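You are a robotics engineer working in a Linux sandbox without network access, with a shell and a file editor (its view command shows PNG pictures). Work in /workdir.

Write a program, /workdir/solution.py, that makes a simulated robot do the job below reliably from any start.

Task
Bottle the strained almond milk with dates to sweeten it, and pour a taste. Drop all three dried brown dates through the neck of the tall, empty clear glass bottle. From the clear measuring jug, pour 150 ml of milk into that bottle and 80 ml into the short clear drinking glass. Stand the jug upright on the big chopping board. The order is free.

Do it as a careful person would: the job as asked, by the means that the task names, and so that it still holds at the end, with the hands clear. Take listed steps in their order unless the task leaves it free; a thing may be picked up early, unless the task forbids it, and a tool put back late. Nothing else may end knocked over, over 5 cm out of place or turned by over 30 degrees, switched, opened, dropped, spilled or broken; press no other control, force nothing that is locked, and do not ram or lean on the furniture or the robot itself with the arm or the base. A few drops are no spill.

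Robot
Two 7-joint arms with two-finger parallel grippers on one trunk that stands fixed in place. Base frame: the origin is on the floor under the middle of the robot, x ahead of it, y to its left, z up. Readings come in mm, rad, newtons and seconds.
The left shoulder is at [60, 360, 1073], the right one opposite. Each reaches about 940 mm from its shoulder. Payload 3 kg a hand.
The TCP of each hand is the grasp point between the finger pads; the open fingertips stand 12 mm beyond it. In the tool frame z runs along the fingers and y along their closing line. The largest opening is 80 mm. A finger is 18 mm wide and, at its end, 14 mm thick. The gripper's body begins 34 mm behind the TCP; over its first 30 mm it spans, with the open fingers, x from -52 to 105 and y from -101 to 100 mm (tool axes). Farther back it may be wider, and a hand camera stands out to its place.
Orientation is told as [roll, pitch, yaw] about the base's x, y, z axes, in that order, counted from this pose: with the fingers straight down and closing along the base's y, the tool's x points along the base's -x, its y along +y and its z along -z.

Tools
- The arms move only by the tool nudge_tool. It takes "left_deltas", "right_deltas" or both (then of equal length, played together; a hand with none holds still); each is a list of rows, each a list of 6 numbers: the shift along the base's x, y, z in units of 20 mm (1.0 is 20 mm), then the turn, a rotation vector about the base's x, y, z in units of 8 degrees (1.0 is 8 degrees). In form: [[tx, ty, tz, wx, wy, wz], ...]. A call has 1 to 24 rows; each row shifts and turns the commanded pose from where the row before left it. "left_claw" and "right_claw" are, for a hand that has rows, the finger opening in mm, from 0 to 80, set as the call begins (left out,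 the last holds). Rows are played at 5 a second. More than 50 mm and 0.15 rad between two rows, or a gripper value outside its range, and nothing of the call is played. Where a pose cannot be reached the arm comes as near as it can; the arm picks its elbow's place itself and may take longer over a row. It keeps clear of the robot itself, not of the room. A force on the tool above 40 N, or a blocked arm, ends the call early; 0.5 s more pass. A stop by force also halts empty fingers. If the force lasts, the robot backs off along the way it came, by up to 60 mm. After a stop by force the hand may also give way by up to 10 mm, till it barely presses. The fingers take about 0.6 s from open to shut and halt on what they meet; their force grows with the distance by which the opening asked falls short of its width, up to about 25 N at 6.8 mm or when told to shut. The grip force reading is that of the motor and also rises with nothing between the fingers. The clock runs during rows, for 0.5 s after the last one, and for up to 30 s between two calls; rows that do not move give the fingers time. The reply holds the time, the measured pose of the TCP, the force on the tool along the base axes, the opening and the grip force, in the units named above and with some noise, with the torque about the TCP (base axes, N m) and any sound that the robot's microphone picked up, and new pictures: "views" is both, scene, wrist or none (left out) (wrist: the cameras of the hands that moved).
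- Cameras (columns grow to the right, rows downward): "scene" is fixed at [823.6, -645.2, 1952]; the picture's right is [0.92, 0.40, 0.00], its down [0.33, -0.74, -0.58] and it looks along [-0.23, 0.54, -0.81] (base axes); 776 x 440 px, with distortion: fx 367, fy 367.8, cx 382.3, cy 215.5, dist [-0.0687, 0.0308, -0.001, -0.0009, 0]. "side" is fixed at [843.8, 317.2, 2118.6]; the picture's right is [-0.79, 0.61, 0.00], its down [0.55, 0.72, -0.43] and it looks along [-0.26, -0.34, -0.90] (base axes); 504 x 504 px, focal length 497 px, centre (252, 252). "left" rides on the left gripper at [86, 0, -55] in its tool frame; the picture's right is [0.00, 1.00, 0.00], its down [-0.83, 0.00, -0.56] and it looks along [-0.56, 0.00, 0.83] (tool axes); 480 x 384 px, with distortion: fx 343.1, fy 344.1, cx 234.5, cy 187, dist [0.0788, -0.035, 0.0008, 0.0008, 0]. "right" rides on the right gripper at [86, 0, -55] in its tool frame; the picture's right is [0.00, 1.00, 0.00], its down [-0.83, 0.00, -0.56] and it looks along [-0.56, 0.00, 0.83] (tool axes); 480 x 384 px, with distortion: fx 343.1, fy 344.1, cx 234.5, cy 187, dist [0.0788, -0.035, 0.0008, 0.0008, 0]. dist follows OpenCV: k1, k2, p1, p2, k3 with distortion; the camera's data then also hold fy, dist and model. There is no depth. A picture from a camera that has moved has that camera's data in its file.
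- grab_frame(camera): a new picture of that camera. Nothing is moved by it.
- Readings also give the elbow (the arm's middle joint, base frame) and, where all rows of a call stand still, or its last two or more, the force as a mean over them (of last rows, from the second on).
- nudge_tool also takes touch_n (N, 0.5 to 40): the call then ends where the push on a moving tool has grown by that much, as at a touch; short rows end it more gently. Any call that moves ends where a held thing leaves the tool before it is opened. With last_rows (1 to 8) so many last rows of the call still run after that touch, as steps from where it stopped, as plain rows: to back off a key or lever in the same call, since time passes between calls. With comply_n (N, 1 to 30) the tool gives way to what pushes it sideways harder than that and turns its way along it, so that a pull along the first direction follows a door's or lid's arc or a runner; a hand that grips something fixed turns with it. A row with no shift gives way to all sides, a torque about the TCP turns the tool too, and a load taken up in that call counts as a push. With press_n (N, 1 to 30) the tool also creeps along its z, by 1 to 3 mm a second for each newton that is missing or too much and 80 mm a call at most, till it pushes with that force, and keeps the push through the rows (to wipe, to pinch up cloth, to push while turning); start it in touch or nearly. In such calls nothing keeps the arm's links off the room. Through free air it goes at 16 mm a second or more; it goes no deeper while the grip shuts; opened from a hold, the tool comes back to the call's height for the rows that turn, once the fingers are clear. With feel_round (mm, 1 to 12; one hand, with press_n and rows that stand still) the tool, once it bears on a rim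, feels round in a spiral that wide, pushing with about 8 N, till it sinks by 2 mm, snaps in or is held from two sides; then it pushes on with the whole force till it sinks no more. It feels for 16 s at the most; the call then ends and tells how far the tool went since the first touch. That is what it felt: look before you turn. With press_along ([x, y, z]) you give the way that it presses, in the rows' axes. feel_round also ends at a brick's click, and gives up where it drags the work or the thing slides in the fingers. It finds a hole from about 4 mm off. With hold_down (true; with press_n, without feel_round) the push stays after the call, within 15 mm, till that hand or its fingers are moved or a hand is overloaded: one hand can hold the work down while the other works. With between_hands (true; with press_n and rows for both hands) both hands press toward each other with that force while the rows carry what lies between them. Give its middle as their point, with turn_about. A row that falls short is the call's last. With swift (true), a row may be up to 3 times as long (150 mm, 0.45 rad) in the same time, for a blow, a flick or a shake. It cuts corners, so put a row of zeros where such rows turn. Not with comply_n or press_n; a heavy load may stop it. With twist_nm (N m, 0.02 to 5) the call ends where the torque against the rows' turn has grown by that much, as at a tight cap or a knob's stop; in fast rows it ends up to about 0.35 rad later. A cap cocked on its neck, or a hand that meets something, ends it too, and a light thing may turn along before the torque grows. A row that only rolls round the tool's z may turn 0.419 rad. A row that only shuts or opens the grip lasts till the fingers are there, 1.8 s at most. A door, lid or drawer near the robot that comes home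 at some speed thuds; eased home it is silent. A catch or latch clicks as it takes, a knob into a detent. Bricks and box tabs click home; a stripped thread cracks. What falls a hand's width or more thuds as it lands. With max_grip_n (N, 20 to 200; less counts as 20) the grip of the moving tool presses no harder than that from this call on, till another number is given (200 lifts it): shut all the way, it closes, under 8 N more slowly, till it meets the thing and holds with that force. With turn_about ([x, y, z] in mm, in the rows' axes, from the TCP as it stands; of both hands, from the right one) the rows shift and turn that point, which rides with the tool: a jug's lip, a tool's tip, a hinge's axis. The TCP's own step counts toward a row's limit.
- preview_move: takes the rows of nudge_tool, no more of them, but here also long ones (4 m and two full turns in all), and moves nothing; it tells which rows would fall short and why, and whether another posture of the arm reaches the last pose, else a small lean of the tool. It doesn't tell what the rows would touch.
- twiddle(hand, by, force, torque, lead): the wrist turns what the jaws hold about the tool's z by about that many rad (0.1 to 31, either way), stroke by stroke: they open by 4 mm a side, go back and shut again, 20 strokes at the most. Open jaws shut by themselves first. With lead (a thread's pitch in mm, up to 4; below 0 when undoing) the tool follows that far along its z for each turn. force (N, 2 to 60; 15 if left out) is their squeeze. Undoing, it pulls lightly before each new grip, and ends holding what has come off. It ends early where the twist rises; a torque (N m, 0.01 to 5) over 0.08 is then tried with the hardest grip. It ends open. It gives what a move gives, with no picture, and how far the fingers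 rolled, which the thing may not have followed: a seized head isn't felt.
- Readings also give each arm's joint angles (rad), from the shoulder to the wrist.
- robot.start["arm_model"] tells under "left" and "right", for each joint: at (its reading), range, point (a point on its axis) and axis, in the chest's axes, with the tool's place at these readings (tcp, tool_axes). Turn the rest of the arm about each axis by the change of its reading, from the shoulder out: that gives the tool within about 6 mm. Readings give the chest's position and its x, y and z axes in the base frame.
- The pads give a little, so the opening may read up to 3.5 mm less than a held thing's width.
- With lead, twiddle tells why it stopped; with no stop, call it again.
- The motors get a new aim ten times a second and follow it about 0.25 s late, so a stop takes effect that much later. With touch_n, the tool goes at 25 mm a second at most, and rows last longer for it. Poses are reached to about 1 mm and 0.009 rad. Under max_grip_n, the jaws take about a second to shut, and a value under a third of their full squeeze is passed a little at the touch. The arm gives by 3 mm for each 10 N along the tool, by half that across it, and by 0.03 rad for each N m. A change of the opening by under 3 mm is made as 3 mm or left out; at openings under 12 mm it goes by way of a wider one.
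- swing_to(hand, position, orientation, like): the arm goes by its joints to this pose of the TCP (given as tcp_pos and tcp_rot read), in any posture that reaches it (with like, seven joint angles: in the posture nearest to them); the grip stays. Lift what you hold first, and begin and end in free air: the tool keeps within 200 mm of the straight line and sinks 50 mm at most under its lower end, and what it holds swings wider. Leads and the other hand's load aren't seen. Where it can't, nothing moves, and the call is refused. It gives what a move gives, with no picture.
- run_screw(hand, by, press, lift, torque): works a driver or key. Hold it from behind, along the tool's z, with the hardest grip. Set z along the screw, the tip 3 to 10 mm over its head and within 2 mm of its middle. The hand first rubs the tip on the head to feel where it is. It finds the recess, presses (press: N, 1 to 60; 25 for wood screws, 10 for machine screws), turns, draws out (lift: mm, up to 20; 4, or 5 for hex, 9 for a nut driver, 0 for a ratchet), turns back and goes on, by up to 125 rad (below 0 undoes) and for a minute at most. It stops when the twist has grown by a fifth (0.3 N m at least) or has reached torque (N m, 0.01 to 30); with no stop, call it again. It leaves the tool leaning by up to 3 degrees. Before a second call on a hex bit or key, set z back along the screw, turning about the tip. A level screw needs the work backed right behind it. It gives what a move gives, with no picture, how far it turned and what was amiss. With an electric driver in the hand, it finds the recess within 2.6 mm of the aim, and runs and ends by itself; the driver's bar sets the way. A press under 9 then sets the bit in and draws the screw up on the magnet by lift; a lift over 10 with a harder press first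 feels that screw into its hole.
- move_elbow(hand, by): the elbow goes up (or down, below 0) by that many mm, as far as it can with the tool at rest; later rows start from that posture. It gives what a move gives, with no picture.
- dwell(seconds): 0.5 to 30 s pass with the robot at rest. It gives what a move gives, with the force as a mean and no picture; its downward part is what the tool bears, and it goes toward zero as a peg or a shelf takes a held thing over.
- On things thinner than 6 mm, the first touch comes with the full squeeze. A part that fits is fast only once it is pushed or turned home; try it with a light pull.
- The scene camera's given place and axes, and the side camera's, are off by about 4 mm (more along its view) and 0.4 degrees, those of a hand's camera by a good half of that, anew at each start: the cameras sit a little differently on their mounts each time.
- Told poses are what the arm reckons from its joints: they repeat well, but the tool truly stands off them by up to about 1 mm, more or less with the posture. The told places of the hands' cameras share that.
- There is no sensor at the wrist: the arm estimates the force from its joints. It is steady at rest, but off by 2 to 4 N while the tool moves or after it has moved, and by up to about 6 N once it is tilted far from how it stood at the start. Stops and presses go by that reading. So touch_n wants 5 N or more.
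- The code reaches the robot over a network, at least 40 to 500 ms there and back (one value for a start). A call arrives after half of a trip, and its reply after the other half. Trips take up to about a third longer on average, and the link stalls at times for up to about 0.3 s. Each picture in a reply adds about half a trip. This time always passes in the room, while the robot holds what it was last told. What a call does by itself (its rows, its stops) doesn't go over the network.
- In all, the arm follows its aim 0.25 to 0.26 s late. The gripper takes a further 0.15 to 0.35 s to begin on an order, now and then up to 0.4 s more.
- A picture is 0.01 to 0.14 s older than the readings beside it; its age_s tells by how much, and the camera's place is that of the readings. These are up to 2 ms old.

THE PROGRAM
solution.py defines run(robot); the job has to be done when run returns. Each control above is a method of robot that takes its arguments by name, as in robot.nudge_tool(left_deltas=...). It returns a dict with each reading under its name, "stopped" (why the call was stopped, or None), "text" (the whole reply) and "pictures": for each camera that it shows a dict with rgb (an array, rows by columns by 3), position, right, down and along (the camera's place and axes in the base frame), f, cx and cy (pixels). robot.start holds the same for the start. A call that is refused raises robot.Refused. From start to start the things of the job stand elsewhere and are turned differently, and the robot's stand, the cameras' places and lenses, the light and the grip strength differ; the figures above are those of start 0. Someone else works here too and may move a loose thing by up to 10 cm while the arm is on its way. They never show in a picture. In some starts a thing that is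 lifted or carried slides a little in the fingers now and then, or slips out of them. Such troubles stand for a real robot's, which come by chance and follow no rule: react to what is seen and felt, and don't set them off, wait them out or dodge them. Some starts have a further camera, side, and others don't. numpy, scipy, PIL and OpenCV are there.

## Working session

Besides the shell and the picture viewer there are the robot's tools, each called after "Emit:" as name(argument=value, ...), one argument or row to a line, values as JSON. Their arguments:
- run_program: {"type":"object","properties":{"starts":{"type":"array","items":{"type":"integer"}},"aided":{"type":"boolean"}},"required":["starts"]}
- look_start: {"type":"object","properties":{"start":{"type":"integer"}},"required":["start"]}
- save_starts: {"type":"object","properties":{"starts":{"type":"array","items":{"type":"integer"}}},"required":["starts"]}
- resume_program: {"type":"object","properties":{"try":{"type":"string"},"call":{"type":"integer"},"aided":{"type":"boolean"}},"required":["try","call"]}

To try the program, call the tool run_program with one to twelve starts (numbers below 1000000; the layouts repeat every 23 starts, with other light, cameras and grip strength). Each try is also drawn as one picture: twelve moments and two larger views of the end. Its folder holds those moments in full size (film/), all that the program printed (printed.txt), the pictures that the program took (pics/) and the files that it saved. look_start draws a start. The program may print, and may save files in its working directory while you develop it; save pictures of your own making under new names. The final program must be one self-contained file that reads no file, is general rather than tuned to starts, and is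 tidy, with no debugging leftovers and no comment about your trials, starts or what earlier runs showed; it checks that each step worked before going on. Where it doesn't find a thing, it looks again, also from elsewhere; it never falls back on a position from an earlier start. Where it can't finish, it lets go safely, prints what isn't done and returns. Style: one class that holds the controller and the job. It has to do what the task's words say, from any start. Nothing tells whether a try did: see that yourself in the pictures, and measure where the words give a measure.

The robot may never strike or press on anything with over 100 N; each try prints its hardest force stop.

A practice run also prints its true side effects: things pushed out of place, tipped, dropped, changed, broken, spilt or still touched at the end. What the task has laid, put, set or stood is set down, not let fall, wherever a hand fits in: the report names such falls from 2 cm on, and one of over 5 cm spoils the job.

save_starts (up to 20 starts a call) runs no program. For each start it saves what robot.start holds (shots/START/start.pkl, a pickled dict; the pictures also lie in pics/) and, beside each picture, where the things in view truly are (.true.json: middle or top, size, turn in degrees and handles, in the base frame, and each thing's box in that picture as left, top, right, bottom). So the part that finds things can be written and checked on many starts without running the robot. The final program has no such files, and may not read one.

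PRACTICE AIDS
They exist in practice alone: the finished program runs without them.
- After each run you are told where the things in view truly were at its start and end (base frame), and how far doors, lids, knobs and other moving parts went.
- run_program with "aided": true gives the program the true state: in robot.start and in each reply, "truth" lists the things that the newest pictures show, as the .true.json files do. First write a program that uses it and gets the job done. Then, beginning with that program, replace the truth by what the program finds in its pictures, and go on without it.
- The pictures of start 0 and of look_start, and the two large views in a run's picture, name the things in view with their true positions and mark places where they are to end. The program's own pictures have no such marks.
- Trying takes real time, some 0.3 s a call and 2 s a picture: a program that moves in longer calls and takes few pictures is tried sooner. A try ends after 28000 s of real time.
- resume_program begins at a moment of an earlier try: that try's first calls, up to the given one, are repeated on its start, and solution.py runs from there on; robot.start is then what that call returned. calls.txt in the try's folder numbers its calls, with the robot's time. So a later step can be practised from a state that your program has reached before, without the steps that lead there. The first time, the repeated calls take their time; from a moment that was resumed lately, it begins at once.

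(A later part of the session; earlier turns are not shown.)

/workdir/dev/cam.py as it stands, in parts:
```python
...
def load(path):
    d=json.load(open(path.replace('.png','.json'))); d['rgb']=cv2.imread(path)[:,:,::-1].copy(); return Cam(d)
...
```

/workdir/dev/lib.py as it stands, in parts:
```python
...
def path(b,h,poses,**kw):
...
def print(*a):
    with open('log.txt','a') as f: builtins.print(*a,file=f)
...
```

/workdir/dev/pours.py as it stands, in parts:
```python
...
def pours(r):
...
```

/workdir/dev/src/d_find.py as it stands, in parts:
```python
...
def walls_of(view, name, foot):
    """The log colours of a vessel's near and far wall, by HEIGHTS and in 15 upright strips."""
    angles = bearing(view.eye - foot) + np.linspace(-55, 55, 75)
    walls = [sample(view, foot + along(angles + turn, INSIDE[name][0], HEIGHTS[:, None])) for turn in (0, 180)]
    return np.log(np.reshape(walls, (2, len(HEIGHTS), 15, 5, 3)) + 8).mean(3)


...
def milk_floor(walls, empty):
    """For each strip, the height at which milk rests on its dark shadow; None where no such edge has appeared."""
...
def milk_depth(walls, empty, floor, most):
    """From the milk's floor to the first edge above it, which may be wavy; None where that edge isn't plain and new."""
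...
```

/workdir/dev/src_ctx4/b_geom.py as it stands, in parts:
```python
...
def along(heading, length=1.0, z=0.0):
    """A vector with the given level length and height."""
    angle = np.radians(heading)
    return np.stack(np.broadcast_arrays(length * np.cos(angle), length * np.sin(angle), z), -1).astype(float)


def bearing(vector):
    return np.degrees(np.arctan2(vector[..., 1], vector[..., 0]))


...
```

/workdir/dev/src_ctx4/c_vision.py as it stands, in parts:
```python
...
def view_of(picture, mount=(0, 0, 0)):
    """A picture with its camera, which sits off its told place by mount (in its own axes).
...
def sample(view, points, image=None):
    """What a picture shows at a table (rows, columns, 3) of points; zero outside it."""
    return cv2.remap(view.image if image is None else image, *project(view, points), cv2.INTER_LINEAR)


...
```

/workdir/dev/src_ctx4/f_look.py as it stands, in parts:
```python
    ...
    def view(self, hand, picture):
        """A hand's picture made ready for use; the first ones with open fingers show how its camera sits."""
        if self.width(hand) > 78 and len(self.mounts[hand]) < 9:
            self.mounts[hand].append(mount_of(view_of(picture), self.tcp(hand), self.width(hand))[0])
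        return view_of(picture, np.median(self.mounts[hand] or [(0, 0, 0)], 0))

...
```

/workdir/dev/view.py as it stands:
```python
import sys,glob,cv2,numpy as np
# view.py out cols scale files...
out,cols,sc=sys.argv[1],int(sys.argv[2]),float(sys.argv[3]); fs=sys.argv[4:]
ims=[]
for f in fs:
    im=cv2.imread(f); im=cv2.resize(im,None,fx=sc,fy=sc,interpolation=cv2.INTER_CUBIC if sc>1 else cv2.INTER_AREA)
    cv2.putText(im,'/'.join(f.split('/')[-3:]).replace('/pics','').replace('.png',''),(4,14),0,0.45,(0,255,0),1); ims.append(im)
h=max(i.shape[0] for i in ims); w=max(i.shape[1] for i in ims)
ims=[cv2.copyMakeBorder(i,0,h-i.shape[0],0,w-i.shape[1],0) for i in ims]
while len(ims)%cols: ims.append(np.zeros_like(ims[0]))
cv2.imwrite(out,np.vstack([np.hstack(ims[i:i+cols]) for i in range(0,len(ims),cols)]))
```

```bash
cd /workdir/dev; cat > t36.py <<'E'
from pours import *
tot={54:127,55:126,56:83,57:151,62:105,65:108}
def unwrap2(v,name,foot,R):
    A,Z=np.meshgrid(np.linspace(-85,85,160),np.arange(115,-10,-.25))
    P=foot+along(bearing(v.eye-foot)+np.degrees(np.arcsin(A/86)),R,Z); im=sample(v,P); im=np.clip(im*220/np.percentile(im,97),0,255)[...,::-1].astype(np.uint8).copy()
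    for z in range(0,115,10): cv2.line(im,(0,(115-z)*4),(8,(115-z)*4),(0,0,255),1); cv2.line(im,(76,(115-z)*4),(84,(115-z)*4),(0,0,255),1)
    return im
ims=[]
for s in tot:
    r=f'022_start{s}'
    S=[S for S in pours(r) if S['name']=='glass'][0]
    f=sorted(glob.glob(f'/workdir/runs/{r}/pics/*.png'),key=lambda f:int(os.path.basename(f).split('_')[0]))[-1]
    e=view_of(pic(S['empty']),S['mount']); v=view_of(pic(f),S['mount']); v0=view_of(pic(S['rows'][-1]['file']),S['mount'])
    E=walls_of(e,'glass',S['foot']); W=walls_of(v,'glass',S['foot']); W0=walls_of(v0,'glass',S['foot'])
    fl=milk_floor(W,E); fl0=milk_floor(W0,E)
    d=milk_depth(W,E,fl,62); d0=milk_depth(W0,E,fl0,45)
    print(s,tot[s],'floor',fl.mean().round(1),fl0.mean().round(1),'depth',d,d0,'ml/mm',d and tot[s]/d, 'eye',(v.eye-S['foot']).round(0), S['foot'])
    ims+= [unwrap2(v0,'glass',S['foot'],28.5),unwrap2(v,'glass',S['foot'],28.5)]
cv2.imwrite('v.png',np.hstack(ims))
E
python3 t36.py; for s in 54 55 56 57 62 65; do python3 - <<E
import json,glob
import os
f='/workdir/shots/%d/pics/000_scene.true.json'%($s%23)
t=json.load(open(f)) if os.path.exists(f) else None
if t:
    t=t if isinstance(t,list) else t.get('things',t)
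    print($s,[x for x in t if 'drinking' in x['name']])
E
done
```

```text
54 [{'name': 'drinking glass', 'centre': [510.0, 159.0, 955.0], 'size': [72.0, 70.0, 109.0], 'yaw': 176.0, 'tilt': 0, 'foot_top_z': [900.0, 1009.0], 'box': [412, 190, 433, 223]}]
55 [{'name': 'drinking glass', 'centre': [543.0, 274.0, 955.0], 'size': [72.0, 70.0, 109.0], 'yaw': -148.0, 'tilt': 0, 'foot_top_z': [900.0, 1009.0], 'box': [482, 239, 513, 283]}]
56 [{'name': 'drinking glass', 'centre': [473.0, 155.0, 955.0], 'size': [72.0, 70.0, 109.0], 'yaw': -179.0, 'tilt': 0, 'foot_top_z': [900.0, 1009.0], 'box': [419, 190, 439, 223]}]
57 [{'name': 'drinking glass', 'centre': [525.0, 223.0, 955.0], 'size': [72.0, 70.0, 109.0], 'yaw': 100.0, 'tilt': 0, 'foot_top_z': [900.0, 1009.0], 'box': [421, 192, 443, 227]}]
62 [{'name': 'drinking glass', 'centre': [483.0, 182.0, 955.0], 'size': [72.0, 70.0, 109.0], 'yaw': 135.0, 'tilt': 0, 'foot_top_z': [900.0, 1009.0], 'box': [466, 230, 494, 271]}]
65 [{'name': 'drinking glass', 'centre': [525.0, 153.0, 955.0], 'size': [72.0, 70.0, 109.0], 'yaw': -47.0, 'tilt': 0, 'foot_top_z': [900.0, 1009.0], 'box': [353, 186, 366, 225]}]Traceback (most recent call last):
  File "/workdir/dev/t36.py", line 16, in <module>
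    d=milk_depth(W,E,fl,62); d0=milk_depth(W0,E,fl0,45)
  File "<string>", line 513, in milk_depth
  File "<string>", line 513, in <genexpr>
TypeError: 'NoneType' object is not iterable
```

View /workdir/dev/v.png

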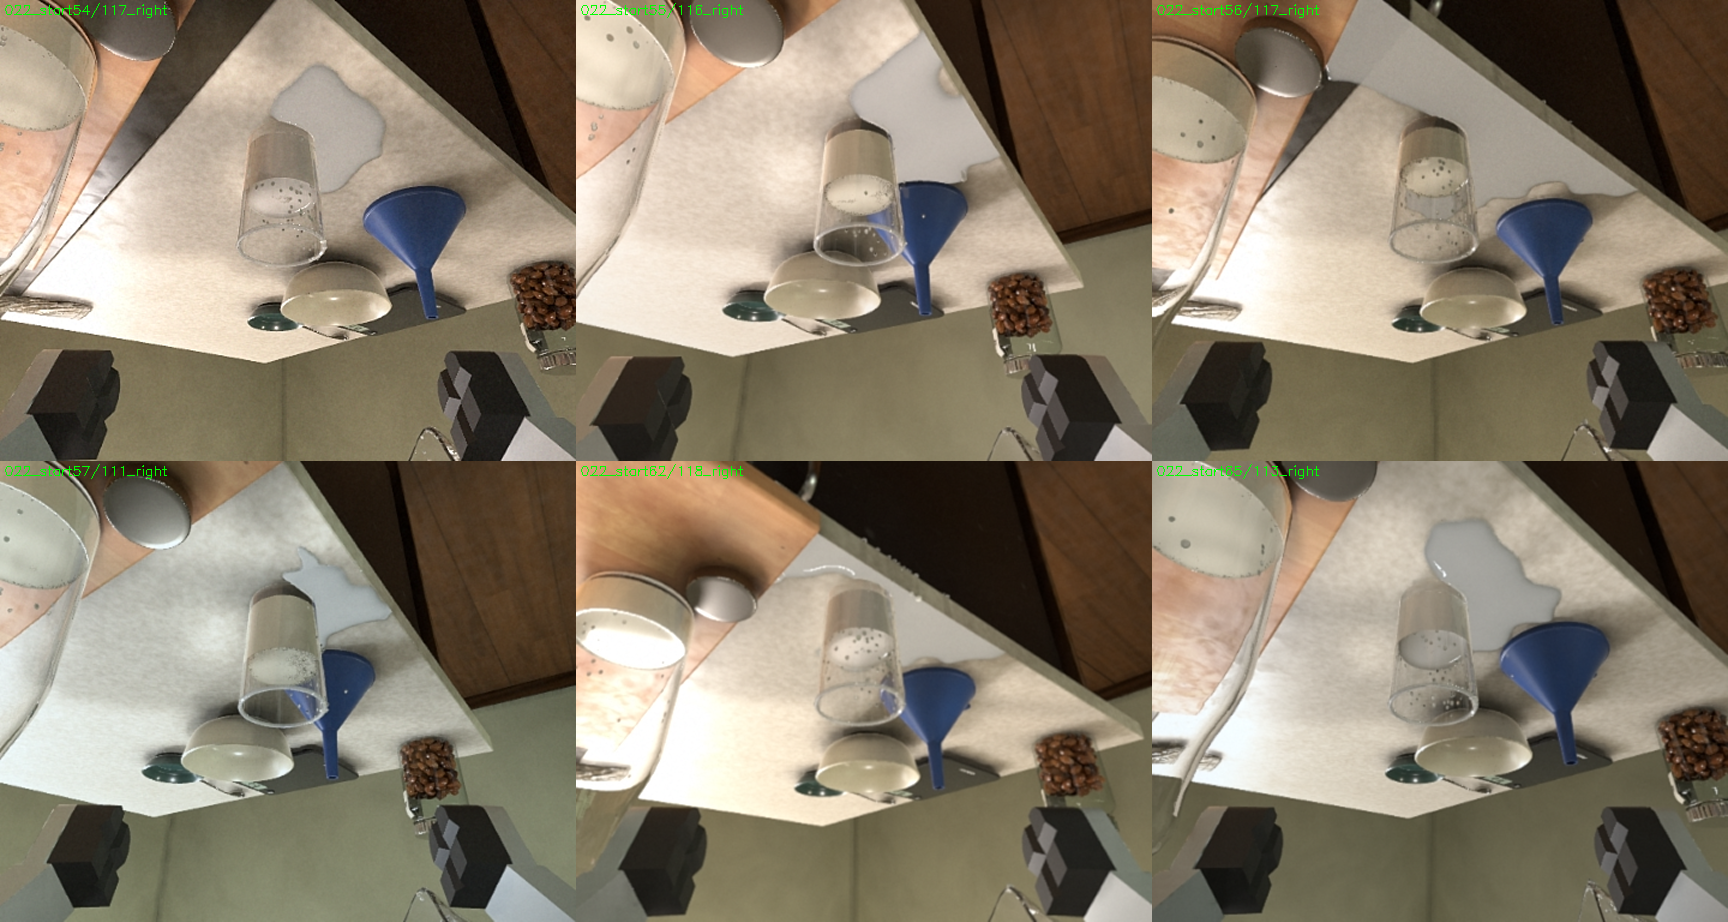

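```bash
cd /workdir/dev; sed -i 's/    d=milk_depth(W,E,fl,62)/    print("  floors found",fl is not None,fl0 is not None)\n    for p in S["rows"][::-1]:\n        if fl0 is None: fl0=milk_floor(walls_of(view_of(pic(p["file"]),S["mount"]),"glass",S["foot"]),E)\n    fl=fl0 if fl is None else fl\n    d=milk_depth(W,E,fl,58)/' t36.py; python3 t36.py
```

```text
  floors found False True
54 127 floor 14.2 14.2 depth 47.166666666666664 29.55 ml/mm 2.6925795053003534 eye [-225. -189.  259.] [510.43 156.94 900.  ]
  floors found True True
55 126 floor 10.5 10.5 depth 47.4 28.766666666666666 ml/mm 2.6582278481012658 eye [-167. -239.  257.] [544.02 273.2  900.  ]
  floors found True True
56 83 floor 8.7 8.6 depth 32.81666666666667 29.4 ml/mm 2.5292026409344843 eye [-228. -188.  261.] [474.93 155.84 900.  ]
  floors found True True
57 151 floor 13.5 13.4 depth 55.833333333333336 28.383333333333333 ml/mm 2.7044776119402982 eye [-172. -246.  261.] [526.02 222.24 900.  ]
  floors found False True
62 105 floor 9.8 9.8 depth 40.166666666666664 30.0 ml/mm 2.6141078838174274 eye [-226. -190.  260.] [483.74 184.05 900.  ]
  floors found False True
65 108 floor 9.6 9.6 depth 41.21666666666667 28.75 ml/mm 2.6202992317023854 eye [-228. -191.  261.] [523.55 154.04 900.  ]
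```

View /workdir/dev/v.png

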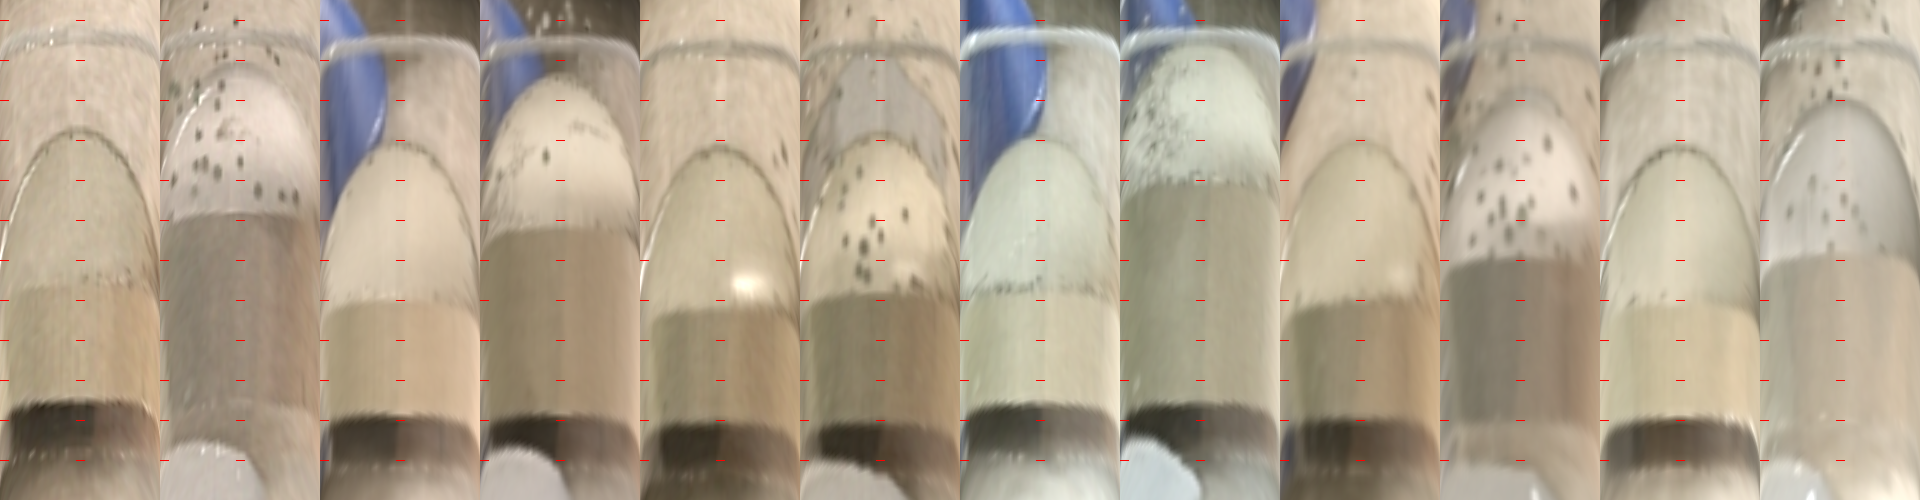

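```bash
cd /workdir; for s in 74 81 83 84 86 91; do echo == $s; grep -E "risen|TEXT|sound|STOP|not arr|REFUSED|no route|preview says|END|False|LOST|held refit" runs/022_start$s/log.txt | cut -c1-220; done
```

```text
== 74
   [20] confirm bottle False [ 681.44 -238.81  920.  ] shift [0. 0.]  
   [58] confirm bottle False [ 681.12 -239.12  920.  ] shift [0. 0.]  
   [76] confirm bottle False [ 681.12 -239.12  920.  ] shift [0. 0.]  
   held refit (array([-1.5 ,  3.5 , -0.25]), np.float64(0.7196057275772095))
   TEXT ["right joints allow a turn about the tool's z of: [2.967, -2.618]", 'heard: thud']
   [143] risen 1.75
   TEXT ["right joints allow a turn about the tool's z of: [2.793, -2.793]", 'heard: thud']
   [160] risen 0.75
   TEXT ["right joints allow a turn about the tool's z of: [4.014, -1.571]", 'heard: thud']
   [178] risen 0.5
END {'glass': np.float64(82.24103449467138), 'bottle': np.float64(153.38249791649568)} 3 True 181 289.6
== 81
   held refit (array([ 1.  , -0.25,  5.  ]), np.float64(1.0754744392395021))
   held refit (array([-0.5 ,  2.25,  1.38]), np.float64(0.5962625958442688))
   TEXT ["right joints allow a turn about the tool's z of: [1.047, -4.538]", 'heard: thud']
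   [136] risen 2.75
   TEXT ["right joints allow a turn about the tool's z of: [1.047, -4.538]", 'heard: thud']
   [153] risen 1.75
   TEXT ["right joints allow a turn about the tool's z of: [1.047, -4.538]"]
   [170] risen 2.5
END {'bottle': np.float64(150.87360301896788), 'glass': np.float64(77.37634566518709)} 3 True 172 251.4
== 83
   [25] confirm jug False [805.81 215.88 900.  ] shift [2.56 0.12] 21.5 
[25 t=48.6] grasp_jug ['left'] -> False 2.3s
   [27] confirm jug False [808.38 217.31 900.  ] shift [2.56 1.44] 36.0 
[27 t=50.2] grasp_jug ['left'] -> False 2.1s
   TEXT ["right joints allow a turn about the tool's z of: [0.873, -4.712]", 'heard: thud']
   [143] risen 2.25
   REFUSED swing_to it found no way there; nothing moved
   REFUSED swing_to it found no way there; nothing moved
   REFUSED swing_to it found no way there; nothing moved
   REFUSED swing_to it found no way there; nothing moved
   REFUSED swing_to it found no way there; nothing moved
   TEXT ["right joints allow a turn about the tool's z of: [0.873, -4.538]", 'heard: thud']
   [160] risen 2.0
   TEXT ["right joints allow a turn about the tool's z of: [1.222, -4.363]", 'heard: thud']
   [177] risen 2.75
END {'bottle': np.float64(154.67958276366707), 'glass': np.float64(79.07447977831194)} 3 True 180 285.2
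== 84
   held refit (array([-1.5 ,  1.75,  0.75]), np.float64(1.4835069067001343))
   [116 t=184.7] STOP nudge_tool stopped in row 8 (left hand): the force on the tool changed by as much as was asked; the commanded pose now lies on the row's line, as far along as the tool got
   not arrived left [ 1.02 -0.1  -4.7 ] [-0.    0.01 -0.  ] [ 0.3   0.16  0.5   1.99 -0.36  0.86  1.03]
   TEXT ["right joints allow a turn about the tool's z of: [1.047, -4.538]", 'heard: thud']
   [137] risen 2.0
   TEXT ["right joints allow a turn about the tool's z of: [1.047, -4.538]", 'heard: thud']
   [162] risen 1.5
   [174 t=296.0] STOP nudge_tool stopped in row 3 (right hand): the held thing left the tool; the commanded pose is now the measured one
   not arrived right [  5.45   3.1  -15.34] [-0. -0.  0.] [0.21 1.18 0.24 0.47 0.3  1.52 1.51]
   not arrived right [  7.74 -15.85  29.14] [-0.  0. -0.] [0.21 1.18 0.25 0.45 0.29 1.55 1.52]
   TEXT ["right joints allow a turn about the tool's z of: [3.491, -2.094]", 'heard: thud']
   [218] risen 1.75
END {'bottle': np.float64(147.58809195637335), 'glass': np.float64(82.15809177988136)} 3 True 220 380.3
== 86
   held refit (array([-1.  ,  1.5 ,  2.12]), np.float64(0.9520018061637878))
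   [120 t=159.3] STOP nudge_tool stopped in row 8 (left hand): the force on the tool changed by as much as was asked; the commanded pose now lies on the row's line, as far along as the tool got
   not arrived left [ 1.27 -0.76 -4.16] [-0. -0. -0.] [ 0.4   0.32  0.6   1.8  -0.52  0.97  1.26]
   TEXT ["right joints allow a turn about the tool's z of: [1.047, -4.538]", 'heard: thud']
   [141] risen 2.5
   TEXT ["right joints allow a turn about the tool's z of: [1.222, -4.363]", 'heard: thud']
   [158] risen 3.0
   TEXT ["right joints allow a turn about the tool's z of: [1.047, -4.538]", 'heard: thud']
   [175] risen 3.0
END {'bottle': np.float64(146.44127661643793), 'glass': np.float64(79.17454731762211)} 3 True 177 257.0
== 91
   [22] confirm jug False [872.2 228.5 900. ] shift [ 5.5  -0.62] -57.0 
   [24] confirm jug False [873.64 228.25 900.  ] shift [ 1.44 -0.25] 8.0 
[24 t=42.2] grasp_jug ['left'] -> False 1.7s
   TEXT ["right joints allow a turn about the tool's z of: [1.047, -4.538]", 'heard: thud']
   [149] risen 2.0
   REFUSED swing_to it found no way there; nothing moved
   REFUSED swing_to it found no way there; nothing moved
   TEXT ["right joints allow a turn about the tool's z of: [0.873, -4.712]", 'heard: thud']
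   [166] risen 1.5
   TEXT ["right joints allow a turn about the tool's z of: [1.047, -4.538]", 'heard: thud']
   [183] risen 1.75
END {'bottle': np.float64(151.96615304921824), 'glass': np.float64(78.79997061674018)} 3 True 185 284.9
```

```bash
cd /workdir/dev; cat simpour.py; cat hooks/stub2.py; cat fakeall.sh; cat build.py; awk 'length>120 {print FILENAME": "FNR": "length}' src/*.py
```

```text
from env import *
class Sim(Job):
    def __init__(s,seed):
        r=s.r=np.random.default_rng(seed); s.holder='left'; s.poured={}; s.floors={}; s.most_milk=FULLEST; s.state={'time_s':0.}; s.robot=s
        s.V=r.uniform(270,330); s.k=r.uniform(.18,.5); s.trip=r.uniform(.05,.6); s.scale=r.uniform(.9,1.08); s.off=r.normal(0,.9); s.dead=r.uniform(0,5); s.n=0; s.flowing=False; s.peak=0; s.log=[]
    def begin(s,name):
        s.name=name; s.P=0; s.hist=[(s.state['time_s']-9,0)]; s.off+=s.r.normal(0,.7); s.tilt=s.real=s.dry_tilt(); s.n=0; s.peak=0; s.tops=0; s.back=False; s.thr=s.r.uniform(1,8 if name=='bottle' else 12); s.bias=s.r.normal(0,.5); s.t=s.t0=s.state['time_s']
    def adv(s,dt,goal=None):
        n=max(int(dt/.05),1); a=s.real
        for i in range(n):
            if goal is not None: s.real=a+(goal-a)*(i+1)/n
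            E=s.V-capacity(60+(s.real-60)*s.scale+s.off); s.flowing=E>(.5 if s.flowing else s.dead)
            q=s.k*E**1.33*dt/n if s.flowing else 0; q=min(q,s.V); s.peak=max(s.peak,q*n/dt); s.V-=q; s.P+=q; s.t+=dt/n; s.hist.append((s.t,s.P))
    def jug_key(s): return np.r_[0,0,0,0,s.tilt]
    def pour_key(s,n,h,t): return t
    def carry(s,t,speed,spin):
        if t<s.tilt-2: s.back=True
        elif s.back and t>s.tilt+1: s.tops+=1; s.back=False
        s.adv(s.trip/2+.25); s.adv(np.ceil(5*abs(t-s.tilt)/spin)*.2,t); s.adv(.25); s.tilt=t; s.state={'time_s':s.t}; s.adv(s.trip/2); return True
    def dwell(s,seconds): s.adv(s.trip/2+seconds); st={'time_s':s.t}; s.adv(s.trip/2); return st
    def photo(s,h): s.adv(s.trip/2); s.seen=np.interp(s.t-.3,*np.transpose(s.hist)); s.still=s.seen-np.interp(s.t-.9,*np.transpose(s.hist))<1; s.adv(s.trip+.2); s.n+=1
    def refit_jug(s,*a): pass
    def read_depth(s,name,v,e,most):
        d=s.seen/INSIDE[name][2]
        if s.seen<s.thr: r=0
        else: r=min(most,max(d,5.5)+(s.r.normal(0,.25) if s.still else s.bias+s.r.normal(0,2.5 if s.r.random()<.1 else .8)))
        s.log.append('%.1f:%.0f/%.0f'%(s.tilt,s.seen,r*INSIDE[name][2])); return r
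def trial(N=200,show=0):
    R={'bottle':[],'glass':[]}
    for seed in range(N):
        s=Sim(seed)
        for name in R:
            s.log=[]; s.begin(name); s.meter(name,0,None); s.adv(1); R[name].append((s.P-AMOUNTS[name],s.n,s.t-s.t0,s.tops,s.peak))
            if seed<show: print(name,round(s.P),' '.join(s.log))
    for name,r in R.items():
        r=np.array(r); print(name,'err',np.percentile(r[:,0],[0,2,16,50,84,98,100]).round(1),'cycles',r[:,1].mean().round(1),r[:,1].max(),'time',r[:,2].mean().round(1),'tops',r[:,3].mean(),'peak',np.percentile(r[:,4],[50,100]).round(0))
if __name__=='__main__': trial(200,5)
Job.view=lambda s,h,p: 1
def t_dates(s): return [np.r_[t['centre'][:2],928.,t['yaw']] for t in s.robot.truth['dried date'] if np.hypot(*(np.array(t['centre'][:2])-s.things['bottle'][:2]))>45]
def _confirm(s,name,view):
    if view is None: return False
    new=true_things(s.robot)[name]; new[2]=s.ground(new); d=np.linalg.norm(new-s.things[name]); s.note(name,new,true_jug(s.robot)[1]); return d<=6
Job.confirm=_confirm
def date_near(s,hand,date):
    d=min(t_dates(s),key=lambda d:np.linalg.norm(d[:2]-date[:2])); d[3]=date[3]+wrap(2*(d[3]-date[3]))/2; return d
Job.date_near=date_near
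Job.dates_in=lambda s,v: t_dates(s)
risen=lambda *a: 1
view_of=lambda *a: 1
def find_board(v):
    b=J[0].robot.truth['big chopping board'][0]; return pose(np.r_[b['centre'][:2],920],b['yaw']),1.1
def find_funnel(v): return np.r_[J[0].robot.truth['funnel'][0]['centre'][:2],900.]
def find_vessel(views,name,spots,heading=None):
    p=true_things(J[0].robot)[name]; p[2]=J[0].ground(p); return p,true_jug(J[0].robot)[1],[.6]*len(views)
def wooden(v,t):
    L=place(np.linalg.inv(J[0].board),map_points(BOARD)); free=np.ones(MAP_SHAPE,bool)
    for (x,y,r) in ((190,182,32),(145,119,46),(3,-175,45),(-63,-135,25),(-80,-215,45),(-150,-177,50)): free&=np.hypot(L[...,0]-x,L[...,1]-y)>r
    return free*1.
walls_of=lambda *a: 1
find_held_jug=lambda v,j: (np.zeros(3),.4)
SIM=dict(jug=315.,bottle=0.,glass=0.,t=0)
def read_depth(s,name,view,e,most):
    dt=min(s.robot.t-SIM['t'],1.5); SIM['t']=s.robot.t; out=float(outflow(SIM['jug']-capacity(s.jug_key()[4]),dt)); SIM['jug']-=out; SIM[name]+=out
    d=SIM[name]/INSIDE[name][2]
    return max(d,5.5)+np.random.normal()*.4 if d>1.5 else 0.
Job.read_depth=read_depth
export OMP_NUM_THREADS=1; cd /workdir; (python3 dev/fake.py $(seq 0 2 22) > /tmp/f0.txt 2>&1 & python3 dev/fake.py $(seq 1 2 22) > /tmp/f1.txt 2>&1; wait); cat /tmp/f0.txt /tmp/f1.txt | sort -n | cut -c1-260
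import sys,glob
src=sorted(glob.glob('/workdir/dev/src/*.py'))
out=''.join(open(f).read() for f in src)
for f in sys.argv[1:]: out+='\n\n'+open('/workdir/dev/hooks/'+f+'.py').read()
open('/workdir/solution.py','w').write(out)
src/d_find.py: 43: 129
src/d_find.py: 72: 134
src/d_find.py: 102: 132
src/h_jug.py: 200: 121
src/h_jug.py: 244: 122
src/h_jug.py: 334: 126
```

```bash
cd /workdir; sed -n '/\[162\] risen/,$p' runs/022_start84/log.txt | cut -c1-230; sed -n '170,215p' runs/022_start84/calls.txt | cut -c1-170
```

```text
   [162] risen 1.5
[162 t=274.4] drop_date ['right'] -> True 27.5s
   [174 t=296.0] STOP nudge_tool stopped in row 3 (right hand): the held thing left the tool; the commanded pose is now the measured one
   fingers right 15 15.1 3.2
[176 t=301.9] pick_date [] -> None 28.1s
   fingers right 15 15.7 1.9
[188 t=323.8] pick_date [] -> None 27.5s
   [197 t=340.1] ['right hand out of reach, approached as far as the arm can: row 6 (row 6: the arm is stretched; short by 17.0 mm and 0.0 rad)']
   not arrived right [  5.45   3.1  -15.34] [-0. -0.  0.] [0.21 1.18 0.24 0.47 0.3  1.52 1.51]
   [198 t=341.2] ['right hand out of reach, approached as far as the arm can: row 1 (row 1: the arm is stretched; short by 12.0 mm and 0.0 rad)']
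   not arrived right [  7.74 -15.85  29.14] [-0.  0. -0.] [0.21 1.18 0.25 0.45 0.29 1.55 1.52]
[198 t=341.2] pick_date [] -> None 12.1s
   fingers right 15 16.8 9.6
[209 t=359.4] pick_date [] -> right 30.8s
   [211] confirm bottle True [636.07  78.69 920.  ] shift [-1.25  0.  ]  
   [215] confirm bottle True [637.01  79.   920.  ] shift [0.94 0.31]  
   TEXT ["right joints allow a turn about the tool's z of: [3.491, -2.094]", 'heard: thud']
   [218] risen 1.75
[218 t=375.2] drop_date ['right'] -> True 38.6s
END {'bottle': np.float64(147.58809195637335), 'glass': np.float64(82.15809177988136)} 3 True 220 380.3
170 288.1 s grab_frame
171 290.3 s nudge_tool
172 290.6 s grab_frame
173 293.6 s nudge_tool
174 296.0 s nudge_tool
175 299.4 s nudge_tool
176 301.9 s nudge_tool
177 304.6 s swing_to
178 304.9 s grab_frame
179 307.7 s swing_to
180 308.0 s grab_frame
181 309.8 s swing_to
182 310.1 s grab_frame
183 312.4 s nudge_tool
184 312.6 s grab_frame
185 315.5 s nudge_tool
186 318.1 s nudge_tool
187 321.5 s nudge_tool
188 323.8 s nudge_tool
189 326.4 s swing_to
190 328.8 s swing_to
191 331.4 s nudge_tool
192 331.7 s grab_frame
193 334.2 s swing_to
194 334.5 s grab_frame
195 337.7 s swing_to
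196 338.0 s grab_frame
197 340.1 s nudge_tool
198 341.2 s nudge_tool
199 343.2 s swing_to
200 343.4 s grab_frame
201 344.6 s swing_to
202 344.9 s grab_frame
203 347.5 s swing_to
204 347.8 s grab_frame
205 349.9 s nudge_tool
206 350.1 s grab_frame
207 353.1 s nudge_tool
208 356.1 s nudge_tool
209 359.4 s nudge_tool
210 362.2 s swing_to
211 362.5 s grab_frame
212 365.7 s swing_to
213 368.6 s swing_to
214 371.2 s nudge_tool
215 371.5 s grab_frame
```

```bash
cd /workdir; python3 - <<'E'
import glob,os
r='022_start84'
C=[l.split() for l in open(f'/workdir/runs/{r}/calls.txt') if l[0].isdigit()]
F=[f for f in sorted(glob.glob(f'/workdir/runs/{r}/pics/*.png'),key=lambda f:int(os.path.basename(f).split('_')[0])) if '/000_' not in f]
G=[int(c[0]) for c in C if c[3]=='grab_frame']
sel=[f for n,f in zip(G,F) if n in (170,172,178,182,184,196,204,206)]
print(sel)
os.system('python3 dev/view.py dev/v.png 4 1 '+' '.join(sel))
E
grep survey runs/022_start84/log.txt | cut -c1-600
```

```text
['/workdir/runs/022_start84/pics/204_right.png', '/workdir/runs/022_start84/pics/206_right.png', '/workdir/runs/022_start84/pics/213_left.png', '/workdir/runs/022_start84/pics/218_right.png', '/workdir/runs/022_start84/pics/220_right.png', '/workdir/runs/022_start84/pics/233_right.png', '/workdir/runs/022_start84/pics/242_right.png', '/workdir/runs/022_start84/pics/244_right.png']
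[8] survey [753.  -64.5] 90 {'bottle': array([637.88,  77.56, 920.  ]), 'jug': array([858.94, 269.06, 900.  ]), 'glass': array([669.12, 232.19, 900.  ]), 'funnel': array([594., 411., 900.])} 159.5 [[747.0, -150.1, 928.0, 92.8, 0.1], [808.1, -21.2, 928.0, 81.8, 0.5], [837.9, -149.5, 928.0, 94.8, 0.3]]
```

View /workdir/dev/v.png

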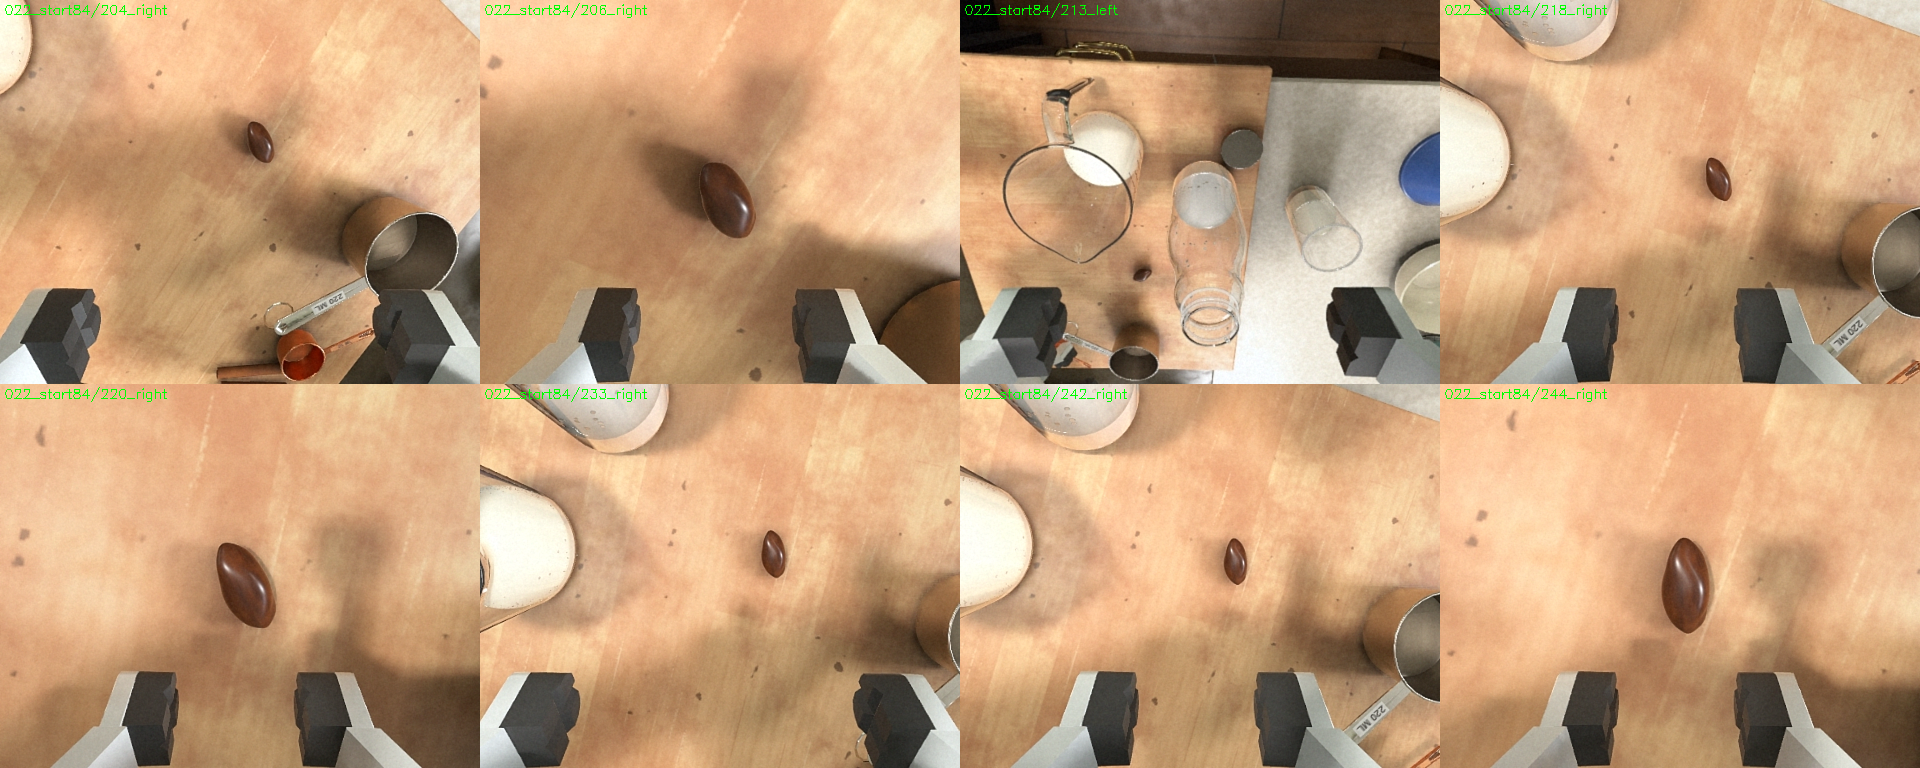

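```bash
cd /workdir; cat dev/fake.py; grep -h "fingers .* 1[25] " runs/01[5-9]_*/log.txt runs/02*/log.txt | awk '{print $3,$4,$5}' | sort -k3 -n | xargs -n 24 | head -30
```

```text
import sys,os,json,glob,pickle,time
import numpy as np
src=open('/workdir/solution.py').read(); exec(src)
class Fake:
    class Refused(Exception): pass
    def __init__(s,n,jitter=0):
        s.start=pickle.load(open(f'/workdir/shots/{n}/start.pkl','rb')); th={}
        for f in glob.glob(f'/workdir/shots/{n}/pics/*.true.json'):
            for t in json.load(open(f))['things']: th[(t['name'],tuple(t['centre']))]=t
        s.th=list(th.values()); s.t=0
        bx=[t for t in s.th if 'board' in t['name']][0]
        off={2:(0,-50),4:(0,-50),6:(50,0),8:(-50,-50),9:(0,50),10:(-50,-50),13:(-50,-50),15:(50,50),17:(0,-50),18:(0,-50),19:(-50,-50),20:(50,50),5:(0,50)}.get(n%23,(0,0))
        s.th.append(dict(name='funnel',centre=[555+off[0],368+off[1],962],yaw=90,tilt=0))
        if jitter:
            r=np.random.default_rng(jitter*100+n); R={'dried date':22,'glass bottle':48,'measuring jug':85,'drinking glass':40,'funnel':65}
            for t in s.th:
                if t['name'] in R and t['name']!='funnel' and r.random()<0.4:
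                    for k in range(50):
                        c=np.array(t['centre'])+along(r.uniform(0,360),r.uniform(40,100))
                        L=np.linalg.inv(pose(bx['centre'],bx['yaw']))@np.r_[c,1]; e=max(abs(L[0])-220,abs(L[1])-280)
                        ok=(e<-R[t['name']]) if t['name'] in('dried date','glass bottle') else e>R[t['name']]*.7 and c[0]>380
                        if ok and all(np.hypot(*(c-u['centre'])[:2])>R[t['name']]+R[u['name']] for u in s.th if u is not t and u['name'] in R):
                            t['centre']=list(c); t['yaw']+=r.uniform(-30,30); break
        s.arms={h:arm_of(s.start,h) for h in HANDS}; s.q={h:np.array(s.start[h+'_joint angles']) for h in HANDS}
        s.aim={h:forward(s.arms[h],s.q[h])[0] for h in HANDS}; s.w={h:80. for h in HANDS}; s.held={h:None for h in HANDS}; s.start['truth']=s.th; s.start.update(s.rep())
    def rep(s,**k):
        r=dict(stopped=None,text='',truth=s.th,time_s=round(s.t,1),pictures={c:{} for c in('left','right','scene')},**k)
        for h in HANDS:
            T=forward(s.arms[h],s.q[h])[0]; r[h+'_tcp_pos']=T[:3,3]; r[h+'_tcp_rot']=angles_of(T@DOWN); r[h+'_joint angles']=s.q[h]; r[h+'_width']=s.w[h]; r[h+'_finger_force']=5. if s.held[h] else 0.
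            if s.held[h]:
                t,G=s.held[h]; O=T@G; t['centre']=list(O[:3,3].round(1)); t['yaw']=float(bearing(O[:3,1])-90)
        return r
    def nudge_tool(s,**k):
        for h in HANDS:
            if h+'_deltas' not in k: continue
            if h+'_claw' in k:
                w=k[h+'_claw']; T=s.aim[h]
                if w>25 and s.held[h]:
                    t=s.held[h][0]; s.held[h]=None
                    if 'date' in t['name']: t['centre'][2]=938
                s.w[h]=w
                if w<20:
                    for t in s.th:
                        d=np.linalg.norm(T[:3,3]-t['centre'])
                        if 'date' in t['name'] and d<15: s.w[h]=17.5
                        elif 'jug' in t['name'] and d<105: s.w[h]=22 if (np.linalg.inv(pose(t['centre'],t['yaw']))@T)[0,3]>45 else 4.5
                        else: continue
                        s.held[h]=(t,np.linalg.inv(T)@pose(t['centre'],t['yaw']))
            s.t+=.6
            for row in k[h+'_deltas']:
                row=np.array(row,float); assert np.linalg.norm(row[:3])<=2.5 and np.linalg.norm(row[3:])*8<=8.59
                s.t+=.2
                if not row.any(): continue
                T=shifted(s.aim[h],row[:3]*20); T[:3,:3]=Rotation.from_rotvec(row[3:]*8,degrees=True).as_matrix()@T[:3,:3]; s.aim[h]=T
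                q,ok=inverse(s.arms[h],T[None],s.q[h][None],5); s.q[h]=q[0]
                if not ok[0]: s.aim[h]=forward(s.arms[h],q[0])[0]; break
        return s.rep()
    def swing_to(s,hand,position,orientation,like):
        r,p,y=np.degrees(orientation); T=pose(position,y,p,r)@DOWN; q,ok=inverse(s.arms[hand],T[None],np.array([like]),6); s.q[hand]=q[0]; s.aim[hand]=T; s.t+=2.5; return s.rep()
    def preview_move(s,**k): assert len(list(k.values())[0])<=24; return dict(text='every row is in reach',stopped=None)
    def grab_frame(s,camera): return s.rep()
    def dwell(s,seconds): s.t+=seconds; return s.rep()
if __name__=='__main__':
    jit=int(os.environ.get('JIT',0))
    for n in map(int,sys.argv[1:]):
        SIM.update(jug=315.,bottle=0.,glass=0.,t=0); d=f'/tmp/fake/{jit}_{n}'; os.makedirs(d,exist_ok=True); os.chdir(d); open('log.txt','w'); t=time.time(); f=Fake(n,jit)
        try: run(f)
        except Exception as e:
            import traceback; traceback.print_exc()
        L=open('log.txt').read().split('\n')
        o=[l.split('] ',1)[1].rsplit(' ',1)[0].replace("['",'').replace("']",'').replace(' -> ',':').replace(' []','').replace('_jug','')[:22] for l in L if l.startswith('[') and any(k in l for k in('turn_jug','bring','stand','take_jug','False','None')) and 'retire' not in l]
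        print(n,round(SIM['bottle']),round(SIM['glass']),'cpu %.0f sim %.0f'%(time.time()-t,f.t),'drops',sum('drop_date' in l and 'True' in l for l in L),'noroute',sum('no route' in l for l in L),'notarr',sum('not arr' in l for l in L),' | '.join(o),flush=True)
12 12.2 0.2 15 15.1 0.2 15 15.7 1.9 15 15.1 3.2 15 16.8 4.6 15 16.8 4.6 15 16.5 4.7 15 17.3 5.2
15 16.6 5.7 15 16.8 5.8 15 16.6 5.9 15 16.8 6.0 15 16.9 6.1 15 16.6 6.3 15 16.7 6.4 15 16.5 6.5
15 16.5 6.5 15 16.6 6.5 15 16.7 6.5 15 17.3 6.7 15 16.6 6.8 15 16.8 6.8 15 16.5 7.0 15 16.7 7.2
15 16.2 7.4 15 17.7 7.4 15 16.5 7.5 15 16.3 7.7 15 17.8 7.7 15 18.0 7.8 15 16.3 7.9 15 16.6 7.9
15 16.6 8.0 15 17.4 8.0 15 16.4 8.1 15 17.3 8.2 15 18.0 8.3 15 17.6 8.4 15 17.4 8.5 15 17.8 8.6
15 17.3 8.7 15 17.3 8.8 15 16.4 8.9 15 17.6 8.9 15 17.6 9.1 15 16.5 9.2 15 17.6 9.2 15 17.8 9.2
15 16.6 9.5 15 16.8 9.6 15 17.8 9.6 15 17.3 9.7 15 17.4 9.8 15 17.6 9.8 15 17.8 9.9 15 17.6 10.0
15 17.8 10.0 15 17.4 10.1 15 17.5 10.1 15 17.8 10.2 15 16.2 10.3 15 17.8 10.3 15 17.5 10.4 15 17.0 10.6
15 17.1 10.6 15 17.2 10.7 15 17.6 10.7 15 17.2 10.8 15 17.6 10.8 15 17.5 10.9 15 17.5 10.9 15 16.8 11.3
15 17.5 11.8 15 17.4 12.0 15 17.6 12.0 15 17.5 12.1 15 17.6 12.1 15 17.5 12.3 15 17.6 12.3 15 16.8 12.6
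15 17.6 12.6 15 16.8 12.8 15 16.7 13.0 15 17.2 13.0 15 17.3 13.0 15 17.2 13.4 15 17.3 13.4 15 17.2 13.5
15 17.3 13.5 15 17.2 13.7 15 17.1 13.9 15 17.1 13.9 15 17.3 14.1 15 17.1 15.7
```

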